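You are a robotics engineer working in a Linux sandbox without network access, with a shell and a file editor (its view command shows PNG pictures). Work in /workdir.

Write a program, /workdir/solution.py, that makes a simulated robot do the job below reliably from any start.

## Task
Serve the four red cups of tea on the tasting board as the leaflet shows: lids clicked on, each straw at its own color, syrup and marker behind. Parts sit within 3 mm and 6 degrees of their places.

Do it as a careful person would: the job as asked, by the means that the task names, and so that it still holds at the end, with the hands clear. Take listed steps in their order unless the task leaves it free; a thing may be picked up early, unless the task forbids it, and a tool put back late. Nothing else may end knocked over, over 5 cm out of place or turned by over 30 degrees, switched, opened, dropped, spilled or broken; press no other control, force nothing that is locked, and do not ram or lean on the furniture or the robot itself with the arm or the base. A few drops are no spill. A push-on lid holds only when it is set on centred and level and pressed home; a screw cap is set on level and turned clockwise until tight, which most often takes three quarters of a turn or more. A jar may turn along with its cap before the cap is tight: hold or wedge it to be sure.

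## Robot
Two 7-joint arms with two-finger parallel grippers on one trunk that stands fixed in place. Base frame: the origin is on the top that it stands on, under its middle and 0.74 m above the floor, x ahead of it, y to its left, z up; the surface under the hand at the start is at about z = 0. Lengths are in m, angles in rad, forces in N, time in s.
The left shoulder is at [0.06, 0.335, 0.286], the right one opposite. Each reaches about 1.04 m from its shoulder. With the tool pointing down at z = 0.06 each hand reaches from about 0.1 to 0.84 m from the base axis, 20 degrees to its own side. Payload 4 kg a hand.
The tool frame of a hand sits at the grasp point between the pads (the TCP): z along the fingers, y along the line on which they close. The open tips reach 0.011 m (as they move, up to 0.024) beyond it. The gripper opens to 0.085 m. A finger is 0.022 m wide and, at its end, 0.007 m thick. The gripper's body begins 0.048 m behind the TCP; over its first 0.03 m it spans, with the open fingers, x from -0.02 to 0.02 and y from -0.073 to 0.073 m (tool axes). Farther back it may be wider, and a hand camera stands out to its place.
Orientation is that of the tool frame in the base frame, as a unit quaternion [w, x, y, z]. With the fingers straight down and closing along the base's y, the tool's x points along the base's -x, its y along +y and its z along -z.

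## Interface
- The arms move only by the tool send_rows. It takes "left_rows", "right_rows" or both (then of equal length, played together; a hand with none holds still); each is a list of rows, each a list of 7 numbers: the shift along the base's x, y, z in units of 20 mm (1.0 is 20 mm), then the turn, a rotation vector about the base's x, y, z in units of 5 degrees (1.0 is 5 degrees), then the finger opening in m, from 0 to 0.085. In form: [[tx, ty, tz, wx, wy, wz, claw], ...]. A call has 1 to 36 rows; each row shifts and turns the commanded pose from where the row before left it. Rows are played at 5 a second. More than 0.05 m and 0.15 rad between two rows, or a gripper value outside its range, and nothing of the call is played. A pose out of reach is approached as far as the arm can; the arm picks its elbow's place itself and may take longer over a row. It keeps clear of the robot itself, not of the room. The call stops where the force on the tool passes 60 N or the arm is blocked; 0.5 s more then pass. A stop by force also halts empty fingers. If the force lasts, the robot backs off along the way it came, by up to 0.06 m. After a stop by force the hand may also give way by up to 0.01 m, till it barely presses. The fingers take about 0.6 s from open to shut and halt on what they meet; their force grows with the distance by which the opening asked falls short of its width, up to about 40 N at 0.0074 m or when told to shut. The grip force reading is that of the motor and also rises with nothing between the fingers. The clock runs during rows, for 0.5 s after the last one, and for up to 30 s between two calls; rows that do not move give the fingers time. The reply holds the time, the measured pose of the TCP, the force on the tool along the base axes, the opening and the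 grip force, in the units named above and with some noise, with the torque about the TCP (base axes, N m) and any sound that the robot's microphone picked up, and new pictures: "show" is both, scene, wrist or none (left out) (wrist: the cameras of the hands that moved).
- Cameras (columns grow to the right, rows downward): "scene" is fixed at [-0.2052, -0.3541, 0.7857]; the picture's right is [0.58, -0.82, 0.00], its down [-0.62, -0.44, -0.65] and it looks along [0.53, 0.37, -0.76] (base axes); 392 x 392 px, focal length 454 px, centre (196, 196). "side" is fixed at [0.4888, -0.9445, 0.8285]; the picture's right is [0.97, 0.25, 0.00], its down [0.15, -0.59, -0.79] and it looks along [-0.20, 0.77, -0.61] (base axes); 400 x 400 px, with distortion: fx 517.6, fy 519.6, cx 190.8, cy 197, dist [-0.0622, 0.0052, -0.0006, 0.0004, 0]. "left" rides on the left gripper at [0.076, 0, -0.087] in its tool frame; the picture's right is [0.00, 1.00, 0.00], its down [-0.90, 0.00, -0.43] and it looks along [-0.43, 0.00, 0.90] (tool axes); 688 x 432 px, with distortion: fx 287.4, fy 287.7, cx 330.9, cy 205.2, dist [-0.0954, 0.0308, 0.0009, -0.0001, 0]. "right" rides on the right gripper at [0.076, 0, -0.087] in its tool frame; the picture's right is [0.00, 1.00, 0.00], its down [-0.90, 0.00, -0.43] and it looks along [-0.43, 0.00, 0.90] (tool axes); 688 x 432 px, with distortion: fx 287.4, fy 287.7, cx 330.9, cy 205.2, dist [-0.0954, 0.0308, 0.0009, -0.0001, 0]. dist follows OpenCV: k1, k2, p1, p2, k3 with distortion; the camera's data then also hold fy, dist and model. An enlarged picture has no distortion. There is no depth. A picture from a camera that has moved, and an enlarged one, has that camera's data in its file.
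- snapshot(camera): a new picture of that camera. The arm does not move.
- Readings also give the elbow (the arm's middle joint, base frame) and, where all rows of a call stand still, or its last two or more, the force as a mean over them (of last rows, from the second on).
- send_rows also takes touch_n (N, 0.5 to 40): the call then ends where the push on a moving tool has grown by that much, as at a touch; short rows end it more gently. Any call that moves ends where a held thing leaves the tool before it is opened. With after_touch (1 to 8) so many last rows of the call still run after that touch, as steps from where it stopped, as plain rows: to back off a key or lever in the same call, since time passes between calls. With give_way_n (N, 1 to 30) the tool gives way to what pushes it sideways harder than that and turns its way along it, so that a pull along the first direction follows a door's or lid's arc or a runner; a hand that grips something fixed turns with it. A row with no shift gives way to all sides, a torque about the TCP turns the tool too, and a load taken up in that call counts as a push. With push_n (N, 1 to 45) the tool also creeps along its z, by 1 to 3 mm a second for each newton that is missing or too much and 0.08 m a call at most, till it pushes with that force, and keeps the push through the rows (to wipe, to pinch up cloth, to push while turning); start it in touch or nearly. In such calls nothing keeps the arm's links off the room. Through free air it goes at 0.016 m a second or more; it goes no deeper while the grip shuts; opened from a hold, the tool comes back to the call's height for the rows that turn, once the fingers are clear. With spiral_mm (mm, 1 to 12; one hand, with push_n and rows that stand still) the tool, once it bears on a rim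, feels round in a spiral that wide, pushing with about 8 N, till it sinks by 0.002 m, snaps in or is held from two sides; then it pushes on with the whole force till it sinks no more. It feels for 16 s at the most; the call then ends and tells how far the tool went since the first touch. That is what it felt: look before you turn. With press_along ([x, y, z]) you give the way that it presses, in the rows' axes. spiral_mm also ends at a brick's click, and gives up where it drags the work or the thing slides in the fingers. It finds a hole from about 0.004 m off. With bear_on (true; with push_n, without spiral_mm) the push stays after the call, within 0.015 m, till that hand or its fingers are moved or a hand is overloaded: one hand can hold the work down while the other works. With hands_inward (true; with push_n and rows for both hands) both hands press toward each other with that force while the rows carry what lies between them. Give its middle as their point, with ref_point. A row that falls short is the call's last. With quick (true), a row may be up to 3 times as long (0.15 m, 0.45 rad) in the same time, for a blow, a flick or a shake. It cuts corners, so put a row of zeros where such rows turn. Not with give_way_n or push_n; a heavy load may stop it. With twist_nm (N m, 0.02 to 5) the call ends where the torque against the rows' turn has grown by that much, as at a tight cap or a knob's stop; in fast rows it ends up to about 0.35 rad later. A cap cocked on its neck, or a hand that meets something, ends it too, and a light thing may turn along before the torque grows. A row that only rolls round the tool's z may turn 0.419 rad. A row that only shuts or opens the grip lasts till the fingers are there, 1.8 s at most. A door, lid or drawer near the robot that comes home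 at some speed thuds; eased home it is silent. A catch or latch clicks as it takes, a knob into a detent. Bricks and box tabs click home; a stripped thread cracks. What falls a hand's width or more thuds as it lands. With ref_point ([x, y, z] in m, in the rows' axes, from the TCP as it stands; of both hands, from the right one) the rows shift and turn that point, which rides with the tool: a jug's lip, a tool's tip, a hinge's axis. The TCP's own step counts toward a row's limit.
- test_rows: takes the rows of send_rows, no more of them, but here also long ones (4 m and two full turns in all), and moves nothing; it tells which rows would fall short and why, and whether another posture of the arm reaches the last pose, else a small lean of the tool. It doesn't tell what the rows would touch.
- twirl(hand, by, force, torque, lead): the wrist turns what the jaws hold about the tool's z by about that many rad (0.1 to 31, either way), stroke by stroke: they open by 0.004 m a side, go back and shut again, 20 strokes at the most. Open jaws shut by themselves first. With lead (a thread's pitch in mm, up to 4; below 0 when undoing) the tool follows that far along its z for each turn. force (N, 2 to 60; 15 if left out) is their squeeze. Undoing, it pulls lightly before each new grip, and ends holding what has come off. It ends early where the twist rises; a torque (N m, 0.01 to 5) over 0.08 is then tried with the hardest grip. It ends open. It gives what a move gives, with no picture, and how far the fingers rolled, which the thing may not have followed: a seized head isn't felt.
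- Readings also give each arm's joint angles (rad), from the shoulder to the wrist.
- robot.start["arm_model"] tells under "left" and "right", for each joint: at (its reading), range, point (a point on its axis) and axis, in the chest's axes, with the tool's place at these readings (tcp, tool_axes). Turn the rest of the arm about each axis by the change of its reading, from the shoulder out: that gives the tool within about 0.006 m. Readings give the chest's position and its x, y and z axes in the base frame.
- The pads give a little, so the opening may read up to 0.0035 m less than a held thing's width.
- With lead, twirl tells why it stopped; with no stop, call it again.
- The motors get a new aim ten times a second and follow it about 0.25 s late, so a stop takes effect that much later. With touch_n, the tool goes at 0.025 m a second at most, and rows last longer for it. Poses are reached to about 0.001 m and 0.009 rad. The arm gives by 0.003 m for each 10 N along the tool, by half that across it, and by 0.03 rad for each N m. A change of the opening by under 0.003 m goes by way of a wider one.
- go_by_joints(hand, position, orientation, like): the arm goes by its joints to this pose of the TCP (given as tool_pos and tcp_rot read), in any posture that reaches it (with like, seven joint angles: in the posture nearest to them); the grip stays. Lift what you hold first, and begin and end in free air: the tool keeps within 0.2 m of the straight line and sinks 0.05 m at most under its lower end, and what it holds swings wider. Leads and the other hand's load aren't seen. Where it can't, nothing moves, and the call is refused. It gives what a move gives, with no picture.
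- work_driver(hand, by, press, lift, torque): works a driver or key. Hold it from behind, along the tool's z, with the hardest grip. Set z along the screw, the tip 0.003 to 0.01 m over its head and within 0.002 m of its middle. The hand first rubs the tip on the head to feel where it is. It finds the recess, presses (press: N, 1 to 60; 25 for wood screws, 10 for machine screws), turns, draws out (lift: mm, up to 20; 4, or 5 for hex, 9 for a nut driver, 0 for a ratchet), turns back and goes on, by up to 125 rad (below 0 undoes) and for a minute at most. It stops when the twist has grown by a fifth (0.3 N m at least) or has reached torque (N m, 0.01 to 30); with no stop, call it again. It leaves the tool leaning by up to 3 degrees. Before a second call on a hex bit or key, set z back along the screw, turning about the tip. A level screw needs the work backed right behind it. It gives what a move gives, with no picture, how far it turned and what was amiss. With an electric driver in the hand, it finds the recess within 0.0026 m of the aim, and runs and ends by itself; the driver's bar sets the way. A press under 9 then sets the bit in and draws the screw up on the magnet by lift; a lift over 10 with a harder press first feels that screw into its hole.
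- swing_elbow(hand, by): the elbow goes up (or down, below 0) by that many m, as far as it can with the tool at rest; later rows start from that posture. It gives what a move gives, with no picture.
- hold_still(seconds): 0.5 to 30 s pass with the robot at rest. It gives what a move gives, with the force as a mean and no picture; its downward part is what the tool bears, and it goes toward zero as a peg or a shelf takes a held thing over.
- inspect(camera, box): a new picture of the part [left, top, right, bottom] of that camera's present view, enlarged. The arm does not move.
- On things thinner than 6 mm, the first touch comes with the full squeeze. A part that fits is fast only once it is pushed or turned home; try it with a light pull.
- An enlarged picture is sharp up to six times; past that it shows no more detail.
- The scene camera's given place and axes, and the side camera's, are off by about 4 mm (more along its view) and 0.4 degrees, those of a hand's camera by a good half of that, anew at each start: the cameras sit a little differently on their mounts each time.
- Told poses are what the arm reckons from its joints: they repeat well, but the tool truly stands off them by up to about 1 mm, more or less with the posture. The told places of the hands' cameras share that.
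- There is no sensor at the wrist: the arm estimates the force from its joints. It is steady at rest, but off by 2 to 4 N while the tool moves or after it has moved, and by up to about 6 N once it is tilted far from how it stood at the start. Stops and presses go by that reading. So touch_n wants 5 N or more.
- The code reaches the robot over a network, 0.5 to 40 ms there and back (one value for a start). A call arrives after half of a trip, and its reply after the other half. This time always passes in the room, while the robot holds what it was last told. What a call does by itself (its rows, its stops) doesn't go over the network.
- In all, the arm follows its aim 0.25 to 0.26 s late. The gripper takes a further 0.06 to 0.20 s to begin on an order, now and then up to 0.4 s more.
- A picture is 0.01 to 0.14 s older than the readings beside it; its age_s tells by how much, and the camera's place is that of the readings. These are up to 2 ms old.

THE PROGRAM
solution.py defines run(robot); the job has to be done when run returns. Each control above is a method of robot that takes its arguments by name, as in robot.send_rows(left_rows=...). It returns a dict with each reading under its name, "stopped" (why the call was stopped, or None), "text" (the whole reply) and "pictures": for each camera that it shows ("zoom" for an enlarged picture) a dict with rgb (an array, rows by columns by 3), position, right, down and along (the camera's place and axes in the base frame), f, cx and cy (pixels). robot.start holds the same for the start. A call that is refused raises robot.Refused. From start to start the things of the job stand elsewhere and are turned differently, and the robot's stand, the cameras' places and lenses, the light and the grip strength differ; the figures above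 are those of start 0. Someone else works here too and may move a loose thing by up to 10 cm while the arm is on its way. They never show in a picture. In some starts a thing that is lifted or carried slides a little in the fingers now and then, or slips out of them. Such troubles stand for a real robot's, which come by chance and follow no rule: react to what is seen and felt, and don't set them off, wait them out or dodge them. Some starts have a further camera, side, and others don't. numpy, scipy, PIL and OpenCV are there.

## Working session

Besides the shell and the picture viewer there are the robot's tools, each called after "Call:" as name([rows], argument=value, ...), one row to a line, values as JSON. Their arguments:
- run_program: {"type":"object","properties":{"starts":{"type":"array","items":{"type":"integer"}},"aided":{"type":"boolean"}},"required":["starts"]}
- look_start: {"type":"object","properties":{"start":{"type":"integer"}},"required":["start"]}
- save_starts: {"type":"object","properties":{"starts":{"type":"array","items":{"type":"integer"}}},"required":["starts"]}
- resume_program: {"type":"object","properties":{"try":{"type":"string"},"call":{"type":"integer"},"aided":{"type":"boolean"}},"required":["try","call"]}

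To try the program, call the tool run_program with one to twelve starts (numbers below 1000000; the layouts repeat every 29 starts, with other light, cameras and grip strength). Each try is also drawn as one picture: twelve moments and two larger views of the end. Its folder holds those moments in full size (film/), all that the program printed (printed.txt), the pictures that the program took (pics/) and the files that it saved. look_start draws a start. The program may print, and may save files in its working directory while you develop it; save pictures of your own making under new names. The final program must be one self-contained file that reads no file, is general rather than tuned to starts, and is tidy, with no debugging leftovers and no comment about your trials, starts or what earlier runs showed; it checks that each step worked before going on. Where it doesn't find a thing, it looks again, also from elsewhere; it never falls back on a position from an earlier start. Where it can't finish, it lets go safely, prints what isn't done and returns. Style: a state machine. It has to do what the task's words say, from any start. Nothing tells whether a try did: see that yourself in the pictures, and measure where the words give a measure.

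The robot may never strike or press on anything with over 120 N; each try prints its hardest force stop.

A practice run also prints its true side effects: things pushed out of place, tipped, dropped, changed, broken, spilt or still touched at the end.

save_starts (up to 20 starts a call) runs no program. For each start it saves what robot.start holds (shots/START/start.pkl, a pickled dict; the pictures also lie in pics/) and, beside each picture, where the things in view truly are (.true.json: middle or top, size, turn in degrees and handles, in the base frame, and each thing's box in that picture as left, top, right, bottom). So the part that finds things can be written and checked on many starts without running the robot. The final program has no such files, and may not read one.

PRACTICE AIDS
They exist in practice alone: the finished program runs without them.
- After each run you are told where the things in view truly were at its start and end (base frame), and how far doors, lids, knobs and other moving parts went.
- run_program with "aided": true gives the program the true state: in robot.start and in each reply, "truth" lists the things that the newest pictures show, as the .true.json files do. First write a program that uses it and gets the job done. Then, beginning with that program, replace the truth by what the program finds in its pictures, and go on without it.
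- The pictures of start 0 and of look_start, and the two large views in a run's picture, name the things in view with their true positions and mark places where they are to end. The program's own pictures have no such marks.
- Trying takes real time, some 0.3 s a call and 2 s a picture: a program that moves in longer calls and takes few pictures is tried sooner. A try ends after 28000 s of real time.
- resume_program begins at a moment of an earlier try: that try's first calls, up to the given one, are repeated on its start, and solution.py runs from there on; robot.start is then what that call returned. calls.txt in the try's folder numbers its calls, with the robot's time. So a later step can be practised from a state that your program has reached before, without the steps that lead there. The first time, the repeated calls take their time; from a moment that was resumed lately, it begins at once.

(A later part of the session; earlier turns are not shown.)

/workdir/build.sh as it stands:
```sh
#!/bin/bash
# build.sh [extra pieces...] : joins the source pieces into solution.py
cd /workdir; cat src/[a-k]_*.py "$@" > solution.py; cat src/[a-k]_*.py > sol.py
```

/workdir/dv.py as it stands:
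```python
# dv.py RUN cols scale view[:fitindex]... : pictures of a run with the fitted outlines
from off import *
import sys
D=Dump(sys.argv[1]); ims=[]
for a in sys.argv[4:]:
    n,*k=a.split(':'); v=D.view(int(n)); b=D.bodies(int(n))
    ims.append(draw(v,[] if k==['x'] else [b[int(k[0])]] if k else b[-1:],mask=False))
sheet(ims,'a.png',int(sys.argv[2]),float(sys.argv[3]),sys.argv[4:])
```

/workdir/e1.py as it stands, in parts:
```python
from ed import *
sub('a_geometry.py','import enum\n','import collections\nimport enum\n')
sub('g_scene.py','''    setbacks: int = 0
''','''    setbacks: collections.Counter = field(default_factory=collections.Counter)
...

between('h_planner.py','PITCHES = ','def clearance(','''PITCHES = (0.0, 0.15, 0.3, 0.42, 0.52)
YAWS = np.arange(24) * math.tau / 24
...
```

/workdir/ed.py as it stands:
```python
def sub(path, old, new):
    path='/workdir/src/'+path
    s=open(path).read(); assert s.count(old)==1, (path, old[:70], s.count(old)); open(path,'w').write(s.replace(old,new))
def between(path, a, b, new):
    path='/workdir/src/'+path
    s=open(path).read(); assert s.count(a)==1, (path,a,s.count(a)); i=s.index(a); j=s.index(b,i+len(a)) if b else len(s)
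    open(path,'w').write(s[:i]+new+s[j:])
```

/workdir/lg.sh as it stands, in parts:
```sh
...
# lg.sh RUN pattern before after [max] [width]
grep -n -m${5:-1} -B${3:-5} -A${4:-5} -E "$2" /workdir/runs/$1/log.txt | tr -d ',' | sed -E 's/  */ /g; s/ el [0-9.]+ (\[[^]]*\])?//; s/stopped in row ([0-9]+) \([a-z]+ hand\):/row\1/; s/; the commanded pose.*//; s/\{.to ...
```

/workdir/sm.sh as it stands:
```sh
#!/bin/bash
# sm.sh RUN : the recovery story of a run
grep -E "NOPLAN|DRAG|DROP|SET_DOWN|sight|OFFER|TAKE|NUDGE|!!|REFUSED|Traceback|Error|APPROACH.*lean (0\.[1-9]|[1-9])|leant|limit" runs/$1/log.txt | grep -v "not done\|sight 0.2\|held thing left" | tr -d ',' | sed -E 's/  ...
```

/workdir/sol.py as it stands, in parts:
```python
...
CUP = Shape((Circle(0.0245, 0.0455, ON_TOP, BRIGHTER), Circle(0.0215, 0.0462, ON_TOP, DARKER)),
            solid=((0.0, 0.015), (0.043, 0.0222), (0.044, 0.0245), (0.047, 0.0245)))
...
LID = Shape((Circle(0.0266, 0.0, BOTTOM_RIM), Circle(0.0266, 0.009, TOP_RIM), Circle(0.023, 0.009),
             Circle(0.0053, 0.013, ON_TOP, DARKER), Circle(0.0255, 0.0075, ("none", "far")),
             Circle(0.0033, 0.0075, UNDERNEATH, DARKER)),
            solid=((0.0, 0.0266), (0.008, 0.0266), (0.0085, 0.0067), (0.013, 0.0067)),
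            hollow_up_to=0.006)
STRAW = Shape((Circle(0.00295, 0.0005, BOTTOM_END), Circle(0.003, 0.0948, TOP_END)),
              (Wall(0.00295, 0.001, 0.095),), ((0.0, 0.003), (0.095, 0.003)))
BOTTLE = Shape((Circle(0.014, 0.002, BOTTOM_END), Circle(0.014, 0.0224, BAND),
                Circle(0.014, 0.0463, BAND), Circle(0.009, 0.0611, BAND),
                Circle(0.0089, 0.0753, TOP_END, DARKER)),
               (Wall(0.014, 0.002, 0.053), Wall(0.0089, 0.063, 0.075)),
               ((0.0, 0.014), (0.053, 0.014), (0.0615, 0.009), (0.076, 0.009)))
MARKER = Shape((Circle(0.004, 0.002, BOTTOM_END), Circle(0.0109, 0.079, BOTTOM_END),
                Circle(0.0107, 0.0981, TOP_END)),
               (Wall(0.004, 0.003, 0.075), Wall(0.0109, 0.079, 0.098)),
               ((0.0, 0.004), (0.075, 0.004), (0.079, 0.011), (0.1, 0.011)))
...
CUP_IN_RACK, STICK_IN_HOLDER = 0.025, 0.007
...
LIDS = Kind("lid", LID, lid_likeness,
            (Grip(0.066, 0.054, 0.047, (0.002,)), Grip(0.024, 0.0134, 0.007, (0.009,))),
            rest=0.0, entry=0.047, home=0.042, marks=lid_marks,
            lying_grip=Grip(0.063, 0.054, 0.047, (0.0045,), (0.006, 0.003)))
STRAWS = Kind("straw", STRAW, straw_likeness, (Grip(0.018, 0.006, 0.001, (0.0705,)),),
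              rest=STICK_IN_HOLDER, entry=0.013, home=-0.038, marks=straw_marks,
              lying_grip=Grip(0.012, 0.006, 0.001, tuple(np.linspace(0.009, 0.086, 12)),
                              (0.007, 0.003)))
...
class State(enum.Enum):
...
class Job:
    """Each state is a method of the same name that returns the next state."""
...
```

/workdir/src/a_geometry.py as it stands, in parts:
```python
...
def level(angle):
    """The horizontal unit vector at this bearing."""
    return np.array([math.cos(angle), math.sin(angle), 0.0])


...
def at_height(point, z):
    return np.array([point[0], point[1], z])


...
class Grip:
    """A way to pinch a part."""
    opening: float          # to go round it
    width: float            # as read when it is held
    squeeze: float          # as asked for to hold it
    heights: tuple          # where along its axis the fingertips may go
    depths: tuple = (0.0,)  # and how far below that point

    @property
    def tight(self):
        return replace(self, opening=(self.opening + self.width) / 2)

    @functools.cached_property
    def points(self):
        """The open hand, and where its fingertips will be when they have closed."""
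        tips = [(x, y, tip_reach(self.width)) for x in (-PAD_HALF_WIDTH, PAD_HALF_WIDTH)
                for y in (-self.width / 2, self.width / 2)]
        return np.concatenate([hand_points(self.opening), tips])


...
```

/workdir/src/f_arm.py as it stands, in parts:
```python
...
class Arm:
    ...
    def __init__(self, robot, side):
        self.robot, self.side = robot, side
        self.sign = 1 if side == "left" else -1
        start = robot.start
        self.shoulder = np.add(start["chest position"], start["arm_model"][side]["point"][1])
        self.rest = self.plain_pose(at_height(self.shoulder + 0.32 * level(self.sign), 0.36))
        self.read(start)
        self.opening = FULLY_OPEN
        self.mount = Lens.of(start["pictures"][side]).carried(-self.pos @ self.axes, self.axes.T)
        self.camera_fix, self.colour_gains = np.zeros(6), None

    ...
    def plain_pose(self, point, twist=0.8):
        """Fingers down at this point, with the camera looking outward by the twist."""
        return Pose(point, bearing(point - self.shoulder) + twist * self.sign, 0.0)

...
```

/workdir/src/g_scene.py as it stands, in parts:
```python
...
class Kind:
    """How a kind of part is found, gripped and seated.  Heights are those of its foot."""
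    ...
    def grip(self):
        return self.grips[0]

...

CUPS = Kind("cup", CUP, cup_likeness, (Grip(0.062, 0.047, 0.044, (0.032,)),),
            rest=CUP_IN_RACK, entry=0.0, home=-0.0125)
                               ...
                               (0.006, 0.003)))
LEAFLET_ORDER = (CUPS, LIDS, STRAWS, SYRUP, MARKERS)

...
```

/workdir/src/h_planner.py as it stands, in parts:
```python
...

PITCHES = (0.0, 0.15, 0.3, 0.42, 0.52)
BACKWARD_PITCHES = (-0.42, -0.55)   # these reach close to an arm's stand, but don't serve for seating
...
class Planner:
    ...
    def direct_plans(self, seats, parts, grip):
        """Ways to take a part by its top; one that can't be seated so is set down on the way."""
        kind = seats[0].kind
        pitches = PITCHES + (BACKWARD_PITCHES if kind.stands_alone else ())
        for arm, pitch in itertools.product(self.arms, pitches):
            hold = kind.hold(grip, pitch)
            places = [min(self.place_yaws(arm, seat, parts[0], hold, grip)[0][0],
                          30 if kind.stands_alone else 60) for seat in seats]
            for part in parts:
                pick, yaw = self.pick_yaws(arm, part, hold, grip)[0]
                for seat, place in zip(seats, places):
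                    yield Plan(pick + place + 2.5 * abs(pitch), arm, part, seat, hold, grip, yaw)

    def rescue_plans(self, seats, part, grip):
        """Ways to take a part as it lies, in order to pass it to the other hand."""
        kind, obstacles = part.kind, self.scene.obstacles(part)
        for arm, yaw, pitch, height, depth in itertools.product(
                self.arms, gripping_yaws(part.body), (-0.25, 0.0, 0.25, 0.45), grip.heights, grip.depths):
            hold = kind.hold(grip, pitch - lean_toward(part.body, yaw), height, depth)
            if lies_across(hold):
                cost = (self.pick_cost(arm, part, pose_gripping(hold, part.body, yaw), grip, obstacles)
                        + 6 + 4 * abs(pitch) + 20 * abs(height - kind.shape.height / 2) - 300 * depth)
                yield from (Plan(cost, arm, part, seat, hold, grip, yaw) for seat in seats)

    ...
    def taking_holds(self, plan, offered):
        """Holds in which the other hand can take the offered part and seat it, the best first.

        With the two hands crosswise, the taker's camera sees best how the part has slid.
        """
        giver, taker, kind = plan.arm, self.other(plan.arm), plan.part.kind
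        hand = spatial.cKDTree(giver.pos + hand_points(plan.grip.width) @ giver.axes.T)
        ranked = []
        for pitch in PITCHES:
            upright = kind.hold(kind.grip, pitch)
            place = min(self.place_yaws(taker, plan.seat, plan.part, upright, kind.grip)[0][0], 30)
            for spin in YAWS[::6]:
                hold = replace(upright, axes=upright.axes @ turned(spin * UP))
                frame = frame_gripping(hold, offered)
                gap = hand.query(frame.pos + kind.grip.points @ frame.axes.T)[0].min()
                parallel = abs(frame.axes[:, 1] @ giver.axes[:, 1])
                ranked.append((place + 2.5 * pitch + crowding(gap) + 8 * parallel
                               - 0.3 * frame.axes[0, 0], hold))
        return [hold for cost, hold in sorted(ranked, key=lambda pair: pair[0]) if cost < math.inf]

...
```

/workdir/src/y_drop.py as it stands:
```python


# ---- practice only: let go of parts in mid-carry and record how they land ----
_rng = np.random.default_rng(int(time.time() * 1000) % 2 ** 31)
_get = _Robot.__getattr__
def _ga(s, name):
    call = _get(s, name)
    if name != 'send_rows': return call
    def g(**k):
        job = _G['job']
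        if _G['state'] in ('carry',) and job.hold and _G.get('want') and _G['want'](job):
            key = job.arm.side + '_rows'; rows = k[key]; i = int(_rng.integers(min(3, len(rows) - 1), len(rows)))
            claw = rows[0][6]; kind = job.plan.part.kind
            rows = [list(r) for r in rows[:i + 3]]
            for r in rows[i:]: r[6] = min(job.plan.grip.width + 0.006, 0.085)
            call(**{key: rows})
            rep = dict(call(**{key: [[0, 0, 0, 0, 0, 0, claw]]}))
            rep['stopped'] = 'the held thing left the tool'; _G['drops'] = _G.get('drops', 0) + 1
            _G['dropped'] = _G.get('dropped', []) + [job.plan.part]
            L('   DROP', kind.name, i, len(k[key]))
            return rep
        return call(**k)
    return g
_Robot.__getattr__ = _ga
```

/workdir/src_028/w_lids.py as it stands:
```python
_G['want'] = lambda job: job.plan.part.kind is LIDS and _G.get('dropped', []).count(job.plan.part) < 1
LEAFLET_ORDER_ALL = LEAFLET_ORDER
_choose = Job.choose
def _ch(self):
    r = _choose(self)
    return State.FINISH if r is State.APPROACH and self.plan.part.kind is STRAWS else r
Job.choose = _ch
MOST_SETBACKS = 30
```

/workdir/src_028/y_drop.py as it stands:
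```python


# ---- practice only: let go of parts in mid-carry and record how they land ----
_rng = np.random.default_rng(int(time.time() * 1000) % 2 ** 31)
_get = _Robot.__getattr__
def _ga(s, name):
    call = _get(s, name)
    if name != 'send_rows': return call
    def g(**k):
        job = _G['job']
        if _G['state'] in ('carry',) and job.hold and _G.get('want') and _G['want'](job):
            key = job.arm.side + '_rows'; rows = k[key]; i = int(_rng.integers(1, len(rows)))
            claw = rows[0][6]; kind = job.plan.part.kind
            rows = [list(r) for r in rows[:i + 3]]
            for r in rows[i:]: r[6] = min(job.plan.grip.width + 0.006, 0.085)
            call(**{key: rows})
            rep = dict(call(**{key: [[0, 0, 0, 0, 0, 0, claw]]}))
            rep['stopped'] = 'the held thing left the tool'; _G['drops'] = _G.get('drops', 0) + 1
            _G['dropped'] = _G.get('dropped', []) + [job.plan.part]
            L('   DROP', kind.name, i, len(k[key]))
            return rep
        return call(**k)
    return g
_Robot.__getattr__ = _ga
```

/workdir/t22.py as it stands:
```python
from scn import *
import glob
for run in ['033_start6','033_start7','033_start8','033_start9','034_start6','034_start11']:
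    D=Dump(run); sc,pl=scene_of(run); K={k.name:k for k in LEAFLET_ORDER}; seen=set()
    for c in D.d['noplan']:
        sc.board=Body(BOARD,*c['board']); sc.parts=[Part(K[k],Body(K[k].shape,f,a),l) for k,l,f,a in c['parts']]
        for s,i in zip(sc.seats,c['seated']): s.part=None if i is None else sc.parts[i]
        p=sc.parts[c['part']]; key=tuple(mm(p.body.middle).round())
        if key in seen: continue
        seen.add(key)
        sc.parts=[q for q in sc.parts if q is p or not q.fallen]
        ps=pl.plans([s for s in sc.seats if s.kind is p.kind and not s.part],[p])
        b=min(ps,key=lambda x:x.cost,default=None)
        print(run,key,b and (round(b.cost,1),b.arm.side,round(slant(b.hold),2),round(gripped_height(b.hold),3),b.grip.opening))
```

```bash
cd /workdir && cat > e2.py <<'E'
from ed import *
sub('f_arm.py',"self.rest = self.plain_pose(at_height(self.shoulder + 0.32 * level(self.sign), 0.36))",
"self.rest = self.plain_pose(at_height(self.shoulder + 0.39 * level(0.76 * self.sign), 0.36))")
E
python3 e2.py && ./build.sh src/z_debug.py src/y_drop.py src/w_lids.py
```

```text
(no output)
```

Call:
run_program(starts=[1,23,28])

```text
start 1: the program ran to its end; ended at 751 s after 485 calls; force stops 0; side effects: none; picture: runs/035_start1/film.png
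truly, at the start (base frame, m): tasting board middle [0.193, -0.001, 0.016], turned -83.0 degrees; sample cup middle [0.385, 0.218, 0.049], turned -90.0 degrees; reusable straw middle [0.395, -0.18, 0.055], turned -90.0 degrees; sample cup middle [0.385, 0.143, 0.049], turned -90.0 degrees; reusable straw middle [0.395, -0.108, 0.055], turned -90.0 degrees; sample cup middle [0.385, 0.068, 0.049], turned -90.0 degrees; reusable straw middle [0.395, -0.216, 0.055], turned -90.0 degrees; sample cup middle [0.385, -0.007, 0.049], turned -89.0 degrees; reusable straw middle [0.395, -0.144, 0.055], turned -90.0 degrees; syrup bottle middle [0.194, -0.302, 0.038], turned -90.0 degrees; order marker middle [0.395, -0.252, 0.057], turned -90.0 degrees; cup lid middle [0.185, -0.214, 0.007], turned -99.0 degrees; cup lid middle [0.117, 0.232, 0.007], turned -122.0 degrees; cup lid middle [0.267, -0.245, 0.007], turned 102.0 degrees; cup lid middle [0.261, 0.225, 0.007], turned -73.0 degrees; leaflet middle [0.55, 0.036, 0.133], turned -97.0 degrees
truly, at the end (base frame, m): tasting board middle [0.193, -0.001, 0.016], turned -83.0 degrees; sample cup middle [0.154, 0.106, 0.043], turned 150.0 degrees; reusable straw middle [0.395, -0.18, 0.055], turned -90.0 degrees; sample cup middle [0.164, 0.035, 0.043], turned -94.0 degrees; reusable straw middle [0.395, -0.108, 0.055], turned -90.0 degrees; sample cup middle [0.172, -0.041, 0.043], turned -33.0 degrees; reusable straw middle [0.395, -0.216, 0.055], turned -90.0 degrees; sample cup middle [0.182, -0.117, 0.043], turned -151.0 degrees; reusable straw middle [0.395, -0.144, 0.055], turned -90.0 degrees; syrup bottle middle [0.194, -0.302, 0.038], turned -90.0 degrees; order marker middle [0.395, -0.252, 0.057], turned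 -90.0 degrees; cup lid middle [0.164, 0.035, 0.068], turned -180.0 degrees; cup lid middle [0.154, 0.106, 0.068], turned -150.0 degrees; cup lid middle [0.172, -0.041, 0.068], turned -154.0 degrees; cup lid middle [0.182, -0.117, 0.068], turned -68.0 degrees; thumb knob middle [0.235, 0.581, 0.123], turned -90.0 degrees
carry: the right arm stopped: the held thing left the tool
carry: the left arm stopped: the held thing left the tool
carry: the left arm stopped: the held thing left the tool
carry: the right arm stopped: the held thing left the tool
not done: the syrup bottle
not done: the marker
not done: the green straw
not done: the yellow straw
not done: the blue straw
not done: the pink straw
searches 4
calls 485 views 113 clock 750.8 cpu 124 setbacks 4

start 23: the program ran to its end; ended at 684 s after 452 calls; force stops 0; side effects: none; picture: runs/035_start23/film.png
truly, at the start (base frame, m): tasting board middle [0.317, -0.035, 0.016], turned -87.0 degrees; sample cup middle [0.435, 0.167, 0.049], turned -90.0 degrees; reusable straw middle [0.445, -0.23, 0.055], turned -90.0 degrees; sample cup middle [0.435, 0.092, 0.049], turned -90.0 degrees; reusable straw middle [0.445, -0.158, 0.055], turned -90.0 degrees; sample cup middle [0.435, 0.017, 0.049], turned -90.0 degrees; reusable straw middle [0.445, -0.266, 0.055], turned -90.0 degrees; sample cup middle [0.435, -0.058, 0.049], turned -90.0 degrees; reusable straw middle [0.445, -0.194, 0.055], turned -90.0 degrees; syrup bottle middle [0.181, -0.165, 0.038], turned 163.0 degrees; order marker middle [0.445, -0.302, 0.057], turned -90.0 degrees; cup lid middle [0.177, -0.282, 0.007], turned -86.0 degrees; cup lid middle [0.16, 0.128, 0.007], turned -91.0 degrees; cup lid middle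 [0.291, -0.309, 0.007], turned -126.0 degrees; cup lid middle [0.253, 0.208, 0.007], turned 71.0 degrees; leaflet middle [0.58, 0.029, 0.133], turned -91.0 degrees
truly, at the end (base frame, m): tasting board middle [0.317, -0.035, 0.016], turned -87.0 degrees; sample cup middle [0.285, 0.077, 0.043], turned -13.0 degrees; reusable straw middle [0.445, -0.23, 0.055], turned -90.0 degrees; sample cup middle [0.29, 0.002, 0.043], turned -91.0 degrees; reusable straw middle [0.445, -0.158, 0.055], turned -90.0 degrees; sample cup middle [0.294, -0.073, 0.043], turned -91.0 degrees; reusable straw middle [0.445, -0.266, 0.055], turned -90.0 degrees; sample cup middle [0.298, -0.149, 0.043], turned -151.0 degrees; reusable straw middle [0.445, -0.194, 0.055], turned -90.0 degrees; syrup bottle middle [0.181, -0.165, 0.038], turned 163.0 degrees; order marker middle [0.445, -0.302, 0.057], turned -90.0 degrees; cup lid middle [0.29, 0.002, 0.068], turned 98.0 degrees; cup lid middle [0.294, -0.073, 0.068], turned -31.0 degrees; cup lid middle [0.298, -0.149, 0.068], turned -151.0 degrees; cup lid middle [0.285, 0.077, 0.068], turned 68.0 degrees; thumb knob middle [0.285, 0.531, 0.123], turned -90.0 degrees
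carry: the left arm stopped: the held thing left the tool
carry: the right arm stopped: the held thing left the tool
carry: the right arm stopped: the held thing left the tool
carry: the left arm stopped: the held thing left the tool
not done: the syrup bottle
not done: the marker
not done: the green straw
not done: the yellow straw
not done: the blue straw
not done: the pink straw
searches 4
calls 452 views 99 clock 684.4 cpu 103 setbacks 4

start 28: the program ran to its end; ended at 757 s after 480 calls; force stops 0; side effects: none; picture: runs/035_start28/film.png
truly, at the start (base frame, m): tasting board middle [0.246, 0.017, 0.016], turned -82.0 degrees; sample cup middle [0.385, 0.218, 0.049], turned -90.0 degrees; reusable straw middle [0.395, -0.18, 0.055], turned -90.0 degrees; sample cup middle [0.385, 0.143, 0.049], turned -90.0 degrees; reusable straw middle [0.395, -0.108, 0.055], turned -90.0 degrees; sample cup middle [0.385, 0.068, 0.049], turned -90.0 degrees; reusable straw middle [0.395, -0.216, 0.055], turned -90.0 degrees; sample cup middle [0.385, -0.007, 0.049], turned -90.0 degrees; reusable straw middle [0.395, -0.144, 0.055], turned -90.0 degrees; syrup bottle middle [0.328, -0.341, 0.038], turned -46.0 degrees; order marker middle [0.395, -0.252, 0.057], turned -90.0 degrees; cup lid middle [0.071, -0.137, 0.007], turned -107.0 degrees; cup lid middle [0.198, 0.239, 0.007], turned -9.0 degrees; cup lid middle [0.287, -0.258, 0.007], turned -76.0 degrees; cup lid middle [0.28, 0.25, 0.007], turned -91.0 degrees; leaflet middle [0.552, -0.091, 0.133], turned -89.0 degrees
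truly, at the end (base frame, m): tasting board middle [0.245, 0.017, 0.016], turned -82.0 degrees; sample cup middle [0.204, 0.124, 0.043], turned 150.0 degrees; reusable straw middle [0.395, -0.18, 0.055], turned -90.0 degrees; sample cup middle [0.216, 0.05, 0.043], turned -93.0 degrees; reusable straw middle [0.395, -0.108, 0.055], turned -90.0 degrees; sample cup middle [0.223, -0.025, 0.043], turned -88.0 degrees; reusable straw middle [0.395, -0.216, 0.055], turned -90.0 degrees; sample cup middle [0.236, -0.1, 0.043], turned -154.0 degrees; reusable straw middle [0.395, -0.144, 0.055], turned -90.0 degrees; syrup bottle middle [0.328, -0.341, 0.038], turned -46.0 degrees; order marker middle [0.395, -0.252, 0.057], turned -90.0 degrees; cup lid middle [0.223, -0.025, 0.068], turned 174.0 degrees; cup lid middle [0.204, 0.124, 0.068], turned -13.0 degrees; cup lid middle [0.236, -0.1, 0.068], turned -19.0 degrees; cup lid middle [0.243, 0.004, 0.058], turned -34.0 degrees; muddler middle [0.26, -0.523, 0.053], turned -90.0 degrees
carry: the right arm stopped: the held thing left the tool
carry: the left arm stopped: the held thing left the tool
carry: the left arm stopped: the held thing left the tool
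carry: the right arm stopped: the held thing left the tool
grasp: the fingers closed to 0.008 m on the lid
grasp: the fingers closed to 0.0064 m on the lid
not done: the syrup bottle
not done: the marker
not done: the green straw
not done: the lid at yellow
not done: the yellow straw
not done: the blue straw
not done: the pink straw
searches 6
calls 480 views 116 clock 757.3 cpu 137 setbacks 6
```

```bash
cd /workdir && for s in 1 23 28; do ./sm.sh 035_start$s 150 | awk '!(/NOPLAN|aim: the place/ && seen[$2 $3 $4 $5]++)'; echo; done; grep -c go_by_joints runs/035*/log.txt; grep -n "fit lid" runs/035_start28/log.txt | tail -7 | cut -c1-130
```

```text
 177.6 DROP lid 8 17
 214.9 sight 0.05 lid [35 36 37 38] 0.83 [216.4 113.9 38.3] lean 1 
 288.7 DROP lid 14 15
 329.6 sight 0.05 lid [50 51 52 53] 0.02 [105.8 205.6 43.6] lean 179 
 380.1 sight 0.05 lid [58 59 60 61] 0.33 [460.7 -98.5 41.9] lean 109 
 400.9 sight 0.05 lid [62 63 64 65] 0.28 [461.8 -91.0 42.5] lean 132 
 472.8 sight 0.05 lid [74 75 76 77] 0.67 [167.3 4.5 57.8] lean 58 
 488.1 APPROACH the lid at yellow left cost 36.6 yaw 1.73 slant 0.42 h 0.007 [166.5 9.9 54.4] lean 1.01
 536.6 DROP lid 4 30
 572.0 sight 0.05 lid [89 90 91 92] 0.69 [267.6 -247.9 5.6] lean 1 
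 653.8 DROP lid 3 14
 692.7 sight 0.05 lid [104 105 106 107] 0.8 [108.8 241.4 5.6] lean 1 

 167.7 DROP lid 6 15
 202.8 sight 0.05 lid [35 36 37 38] 0.8 [306.2 -250.5 6.4] lean 1 
 267.4 DROP lid 11 16
 301.2 sight 0.05 lid [50 51 52 53] 0.7 [296.0 35.5 72.3] lean 1 
 390.8 DROP lid 9 17
 469.3 sight 0.05 lid [73 74 75 76] 0.54 [258.1 127.7 24.8] lean 54 
 469.3 APPROACH the lid at green right cost 6.8 yaw 4.9 slant 0.42 h 0.007 [259.1 122.5 21.0] lean 0.94
 542.4 DROP lid 19 25
 577.1 sight 0.05 lid [88 89 90 91] 0.7 [350.5 10.5 38.6] lean 179 
 590.7 APPROACH the lid at yellow right cost 4.7 yaw 0.0 slant 3.13 h 0.01 [350.6 10.5 45.1] lean 3.13
 605.7 OFFER
 618.4 TAKE

 188.5 DROP lid 5 22
 226.7 sight 0.05 lid [35 36 37 38] 0.66 [165.7 265.2 5.3] lean 1 
 303.1 DROP lid 3 15
 340.5 sight 0.05 lid [50 51 52 53] 0.67 [230.7 -235.5 5.6] lean 1 
 396.8 DROP lid 5 20
 435.6 sight 0.05 lid [65 66 67 68] 0.71 [88.3 -94.8 5.9] lean 1 
 509.2 DROP lid 18 20
 567.5 sight 0.05 lid [84 85 86 87] 0.53 [247.1 4.4 57.7] lean 58 
 579.4 APPROACH the lid at yellow left cost 5.4 yaw 4.11 slant 0.15 h 0.015 [244.0 -0.1 54.3] lean 1.02
 592.3 !! grasp: the fingers closed to 0.008 m on the lid
 662.9 sight 0.05 lid [98 99 100 101] 0.47 [246.0 4.1 57.3] lean 57 
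 662.9 APPROACH the lid at yellow left cost 11.7 yaw 4.08 slant 0.15 h 0.015 [242.8 -0.3 53.7] lean 0.99
 679.2 !! grasp: the fingers closed to 0.0064 m on the lid
 742.0 sight 0.05 lid [112 113 114 115] 0.51 [243.7 3.6 57.9] lean 59 
 742.0 NOPLAN lid [243.7 3.6 57.9] lean 59

runs/035_start1/log.txt:4
runs/035_start23/log.txt:9
runs/035_start28/log.txt:2
362: 500.4    fit lid [75, 74] 0.84 [280.7, 249.4, 0.5] d [-0.1, -0.1, -0.0] lean [0.0, 0.0] 
394: 584.9    fit lid [88] 0.72 [244.0, 1.7, 55.2] d [0.1, 1.8, 0.9] lean [27.9, 39.8] 
399: 589.8    fit lid [89] 0.54 [244.2, 2.0, 55.2] d [0.2, 0.3, 0.1] lean [28.0, 39.7] 
400: 589.8    fit lid [89, 88] 0.63 [244.1, 1.8, 55.2] d [-0.1, -0.2, -0.0] lean [28.1, 39.7] 
430: 672.2    fit lid [102] 0.69 [242.7, 0.2, 54.7] d [-0.0, 0.5, 1.0] lean [28.2, 38.5] 
435: 677.0    fit lid [103] 0.56 [243.1, 0.2, 54.9] d [0.3, -0.0, 0.2] lean [28.2, 38.6] 
436: 677.0    fit lid [103, 102] 0.62 [242.8, 0.4, 54.8] d [-0.2, 0.2, -0.1] lean [28.6, 38.2] 
```

```bash
cd /workdir && python3 dv.py 035_start28 4 0.56 84 85 86 87 88 89 102 103
```

```text
(no output)
```

View /workdir/a.png

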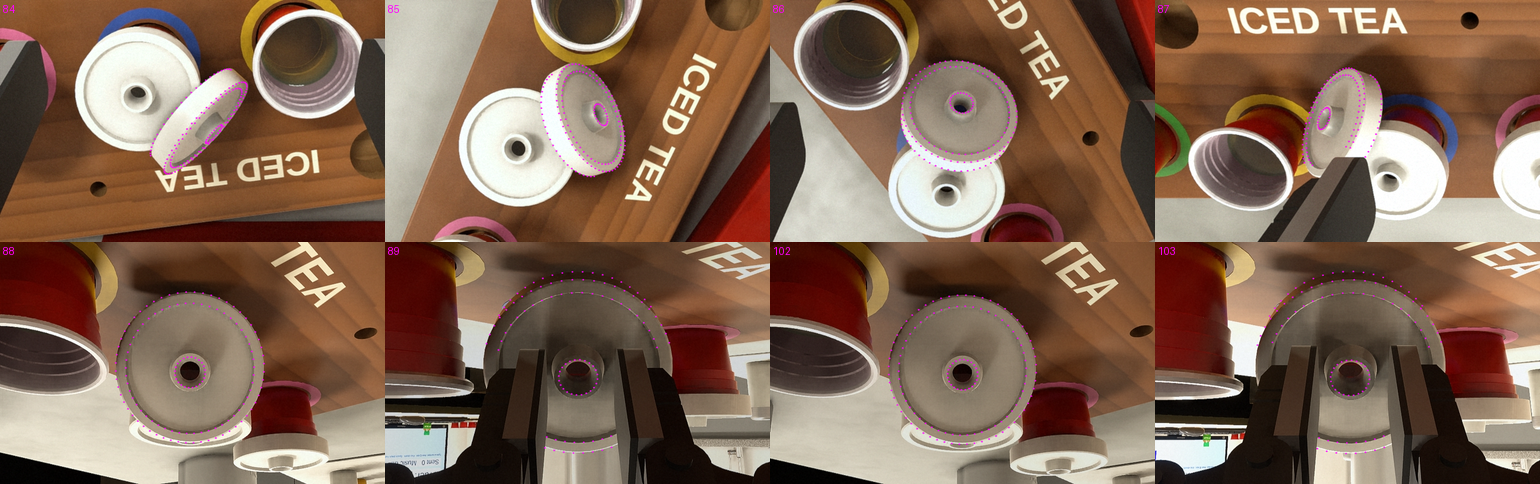

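```bash
cd /workdir && cat > src/w_boss.py <<'E'
object.__setattr__(LIDS, 'grips', LIDS.grips[1:])
_choose = Job.choose
def _ch(self):
    r = _choose(self)
    return State.FINISH if r is State.APPROACH and self.plan.part.kind is STRAWS else r
Job.choose = _ch
MOST_SETBACKS = 6
E
./build.sh src/z_debug.py src/w_boss.py
```

```text
(no output)
```

Call:
run_program(starts=[2])

```text
start 2: the program ran to its end; ended at 553 s after 367 calls; force stops 0; side effects: none; picture: runs/036_start2/film.png
truly, at the start (base frame, m): tasting board middle [0.29, -0.049, 0.016], turned -93.0 degrees; sample cup middle [0.435, 0.168, 0.049], turned -90.0 degrees; reusable straw middle [0.445, -0.23, 0.055], turned -90.0 degrees; sample cup middle [0.435, 0.093, 0.049], turned -90.0 degrees; reusable straw middle [0.445, -0.158, 0.055], turned -90.0 degrees; sample cup middle [0.435, 0.018, 0.049], turned -90.0 degrees; reusable straw middle [0.445, -0.266, 0.055], turned -90.0 degrees; sample cup middle [0.435, -0.057, 0.049], turned -90.0 degrees; reusable straw middle [0.445, -0.194, 0.055], turned -90.0 degrees; syrup bottle middle [0.203, -0.334, 0.038], turned -135.0 degrees; order marker middle [0.445, -0.302, 0.057], turned -90.0 degrees; cup lid middle [0.245, -0.264, 0.007], turned -94.0 degrees; cup lid middle [0.102, 0.076, 0.007], turned 121.0 degrees; cup lid middle [0.346, -0.306, 0.007], turned -94.0 degrees; cup lid middle [0.274, 0.197, 0.007], turned -126.0 degrees; leaflet middle [0.618, -0.017, 0.133], turned -89.0 degrees
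truly, at the end (base frame, m): tasting board middle [0.29, -0.049, 0.016], turned -93.0 degrees; sample cup middle [0.271, 0.065, 0.043], turned -58.0 degrees; reusable straw middle [0.445, -0.23, 0.055], turned -90.0 degrees; sample cup middle [0.267, -0.011, 0.043], turned -150.0 degrees; reusable straw middle [0.445, -0.158, 0.055], turned -90.0 degrees; sample cup middle [0.263, -0.086, 0.043], turned -106.0 degrees; reusable straw middle [0.445, -0.266, 0.055], turned -90.0 degrees; sample cup middle [0.258, -0.161, 0.043], turned -30.0 degrees; reusable straw middle [0.445, -0.194, 0.055], turned -90.0 degrees; syrup bottle middle [0.203, -0.334, 0.038], turned -135.0 degrees; order marker middle [0.445, -0.302, 0.057], turned -90.0 degrees; cup lid middle [0.258, -0.161, 0.068], turned -123.0 degrees; cup lid middle [0.267, -0.011, 0.068], turned -161.0 degrees; cup lid middle [0.263, -0.086, 0.068], turned 145.0 degrees; cup lid middle [0.271, 0.065, 0.068], turned -6.0 degrees; thumb knob middle [0.285, 0.531, 0.123], turned -90.0 degrees
grasp: the fingers closed to 0.0073 m on the lid
grasp: the fingers closed to 0.0076 m on the lid
grasp: the fingers closed to 0.0059 m on the lid
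not done: the syrup bottle
not done: the marker
not done: the green straw
not done: the yellow straw
not done: the blue straw
not done: the pink straw
searches 3
calls 367 views 79 clock 552.7 cpu 74 setbacks 3
```

```bash
cd /workdir && awk '/APPROACH the lid/{p=1} /CARRY|SEARCH/{p=0} p' runs/036_start2/log.txt | tr -d ',' | sed -E 's/  */ /g; s/ el [0-9.]+ (\[[^]]*\])?//; s/\{.touch_n.: 6\}/T/' | grep -E "APPROACH|1r|fit lid \[[0-9]+ [0-9]| T|!!" | cut -c1-130
```

```text
 180.5 APPROACH the lid at pink left cost 0.1 yaw 0.52 slant 0.0 h 0.014 [245.1 -262.7 1.7] lean 0.0
 190.2 fit lid [30 29] 0.86 [244.6 -265.1 0.7] d [0.1 -0.1 -0.0] lean [0.0 0.0] 
 191.4 #144 l 1r [244.3 -265.4 35.1] F [1.0 0.5 2.1] w 0.0132 22.6
 226.0 APPROACH the lid at green right cost 0.5 yaw 4.19 slant 0.0 h 0.014 [273.2 195.9 1.0] lean 0.0
 239.8 fit lid [35 34] 0.81 [273.6 198.4 0.7] d [-0.2 0.1 -0.0] lean [0.0 0.0] 
 241.4 #176 r 1r [274.0 198.9 35.0] F [0.0 -1.3 -0.6] w 0.0135 22.2
 265.3 APPROACH the lid at blue right cost 1.0 yaw 5.5 slant 0.15 h 0.015 [345.3 -304.3 1.0] lean 0.0
 272.9 fit lid [40 39] 0.86 [345.6 -304.4 0.7] d [0.0 -0.1 -0.1] lean [0.0 0.0] 
 276.9 #204 r 1r [348.1 -305.6 37.7] F [1.2 0.6 4.6] w 0.0073 0.1
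 276.9 !! grasp: the fingers closed to 0.0073 m on the lid
 278.2 #205 r 1r [348.0 -305.5 37.8] F [1.6 0.4 -0.3] w 0.0243 0.1
 325.8 APPROACH the lid at blue left cost 1.8 yaw 2.09 slant 0.15 h 0.015 [346.5 -303.7 -0.6] lean 0.0
 340.7 fit lid [50 49] 0.86 [346.7 -305.1 0.4] d [0.2 0.2 -0.2] lean [0.0 0.0] 
 342.7 #241 l 1r [345.5 -303.1 35.4] F [1.7 -0.2 0.7] w 0.0132 24.9
 376.7 APPROACH the lid at yellow right cost 1.6 yaw 0.26 slant 0.3 h 0.017 [100.9 77.0 -2.2] lean 0.0
 387.1 fit lid [55 54] 0.9 [101.4 77.2 0.8] d [0.1 0.1 -0.1] lean [0.0 0.0] 
 388.1 #270 r 1r [105.6 78.5 38.2] F [1.2 1.1 2.6] w 0.0076 0.0
 388.1 !! grasp: the fingers closed to 0.0076 m on the lid
 389.1 #271 r 1r [105.5 78.4 38.0] F [0.1 0.9 0.8] w 0.0235 0.1
 443.4 APPROACH the lid at yellow left cost 7.3 yaw 0.0 slant 0.52 h 0.018 [101.5 77.4 -0.8] lean 0.0
 452.5 fit lid [65 64] 0.93 [101.2 76.3 0.7] d [0.1 0.1 0.0] lean [0.0 0.0] 
 456.3 #310 l 1r [109.3 76.9 37.7] F [1.7 -0.8 5.1] w 0.0059 0.0
 456.3 !! grasp: the fingers closed to 0.0059 m on the lid
 457.2 #311 l 1r [109.3 76.9 36.4] F [0.9 -0.6 1.3] w 0.024 0.1
 507.2 APPROACH the lid at yellow right cost 9.7 yaw 4.97 slant 0.0 h 0.014 [98.9 77.0 -0.6] lean 0.0
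 521.3 fit lid [75 74] 0.81 [98.9 77.7 0.8] d [-0.3 0.1 0.1] lean [0.0 0.0] 
 522.6 #346 r 1r [98.8 77.2 34.4] F [-0.5 -0.9 0.4] w 0.0132 24.6
```

```bash
cd /workdir && cat > e2.py <<'E'
from ed import *
sub('a_geometry.py','''    opening: float          # to go round it
    width: float            # as read when it is held
    squeeze: float          # as asked for to hold it
    heights: tuple          # where along its axis the fingertips may go
    depths: tuple = (0.0,)  # and how far below that point
''','''    opening: float          # to go round it
    width: float            # as read when it is held
    squeeze: float          # as asked for to hold it
    pitches: tuple          # of the hand
    heights: tuple          # where along its axis the fingertips may go
    depths: tuple = (0.0,)  # and how far beyond that point
''')
between('g_scene.py','CUPS = Kind(','LEAFLET_ORDER =','''SEATING_PITCHES = (0.0, 0.15, 0.3, 0.42, 0.52)
ALL_PITCHES = (*SEATING_PITCHES, -0.42, -0.55)      # leaning back, a hand reaches close to its stand
LYING_PITCHES = (-0.25, 0.0, 0.25, 0.45)

CUPS = Kind(
    "cup", CUP, cup_likeness, rest=CUP_IN_RACK, entry=0.0, home=-0.0125,
    grips=(Grip(0.062, 0.047, 0.044, ALL_PITCHES, (0.032,)),))
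LIDS = Kind(
    "lid", LID, lid_likeness, rest=0.0, entry=0.047, home=0.042, marks=lid_marks,
    grips=(Grip(0.066, 0.054, 0.047, ALL_PITCHES, (0.002,)),
           Grip(0.024, 0.0134, 0.007, (0.0,), (0.0085,))),
    lying_grip=Grip(0.063, 0.054, 0.047, LYING_PITCHES, (0.0045,), (0.006, 0.003)))
STRAWS = Kind(
    "straw", STRAW, straw_likeness, rest=STICK_IN_HOLDER, entry=0.013, home=-0.038, marks=straw_marks,
    grips=(Grip(0.018, 0.006, 0.001, SEATING_PITCHES, (0.0705,)),),
    lying_grip=Grip(0.012, 0.006, 0.001, LYING_PITCHES, tuple(np.linspace(0.009, 0.086, 12)),
                    (0.007, 0.003)))
SYRUP = Kind(
    "syrup bottle", BOTTLE, bottle_likeness, rest=0.0, entry=0.0, home=-0.018, marks=bottle_marks,
    grips=(Grip(0.042, 0.028, 0.021, ALL_PITCHES, (0.04,)),),
    lying_grip=Grip(0.037, 0.028, 0.021, LYING_PITCHES, (0.01, 0.02), (0.009, 0.005)))
MARKERS = Kind(
    "marker", MARKER, marker_likeness, rest=STICK_IN_HOLDER, entry=0.0, home=-0.022, marks=marker_marks,
    grips=(Grip(0.035, 0.0216, 0.015, SEATING_PITCHES, (0.08,)),),
    lying_grip=Grip(0.014, 0.008, 0.002, LYING_PITCHES, tuple(np.linspace(0.008, 0.062, 7)),
                    (0.006, 0.003)))
''')
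between('h_planner.py','PITCHES = (0.0, 0.15','YAWS = ','')
sub('h_planner.py','''        pitches = PITCHES + (BACKWARD_PITCHES if kind.stands_alone else ())
        for arm, pitch in itertools.product(self.arms, pitches):''','''        for arm, pitch in itertools.product(self.arms, grip.pitches):''')
sub('h_planner.py',"(-0.25, 0.0, 0.25, 0.45), grip.heights","grip.pitches, grip.heights")
sub('h_planner.py',"for pitch in PITCHES:","for pitch in SEATING_PITCHES:")
E
python3 e2.py && ./build.sh src/z_debug.py && python3 t22.py | sed 's/np.float64//g' | tail -2
```

```text
034_start11 ((369.0), (-122.0), (2.0)) ((9.3), 'right', 1.32, (0.084), 0.012)
034_start11 ((337.0), (-131.0), (3.0)) ((7.7), 'left', -1.57, (0.037), 0.012)
```

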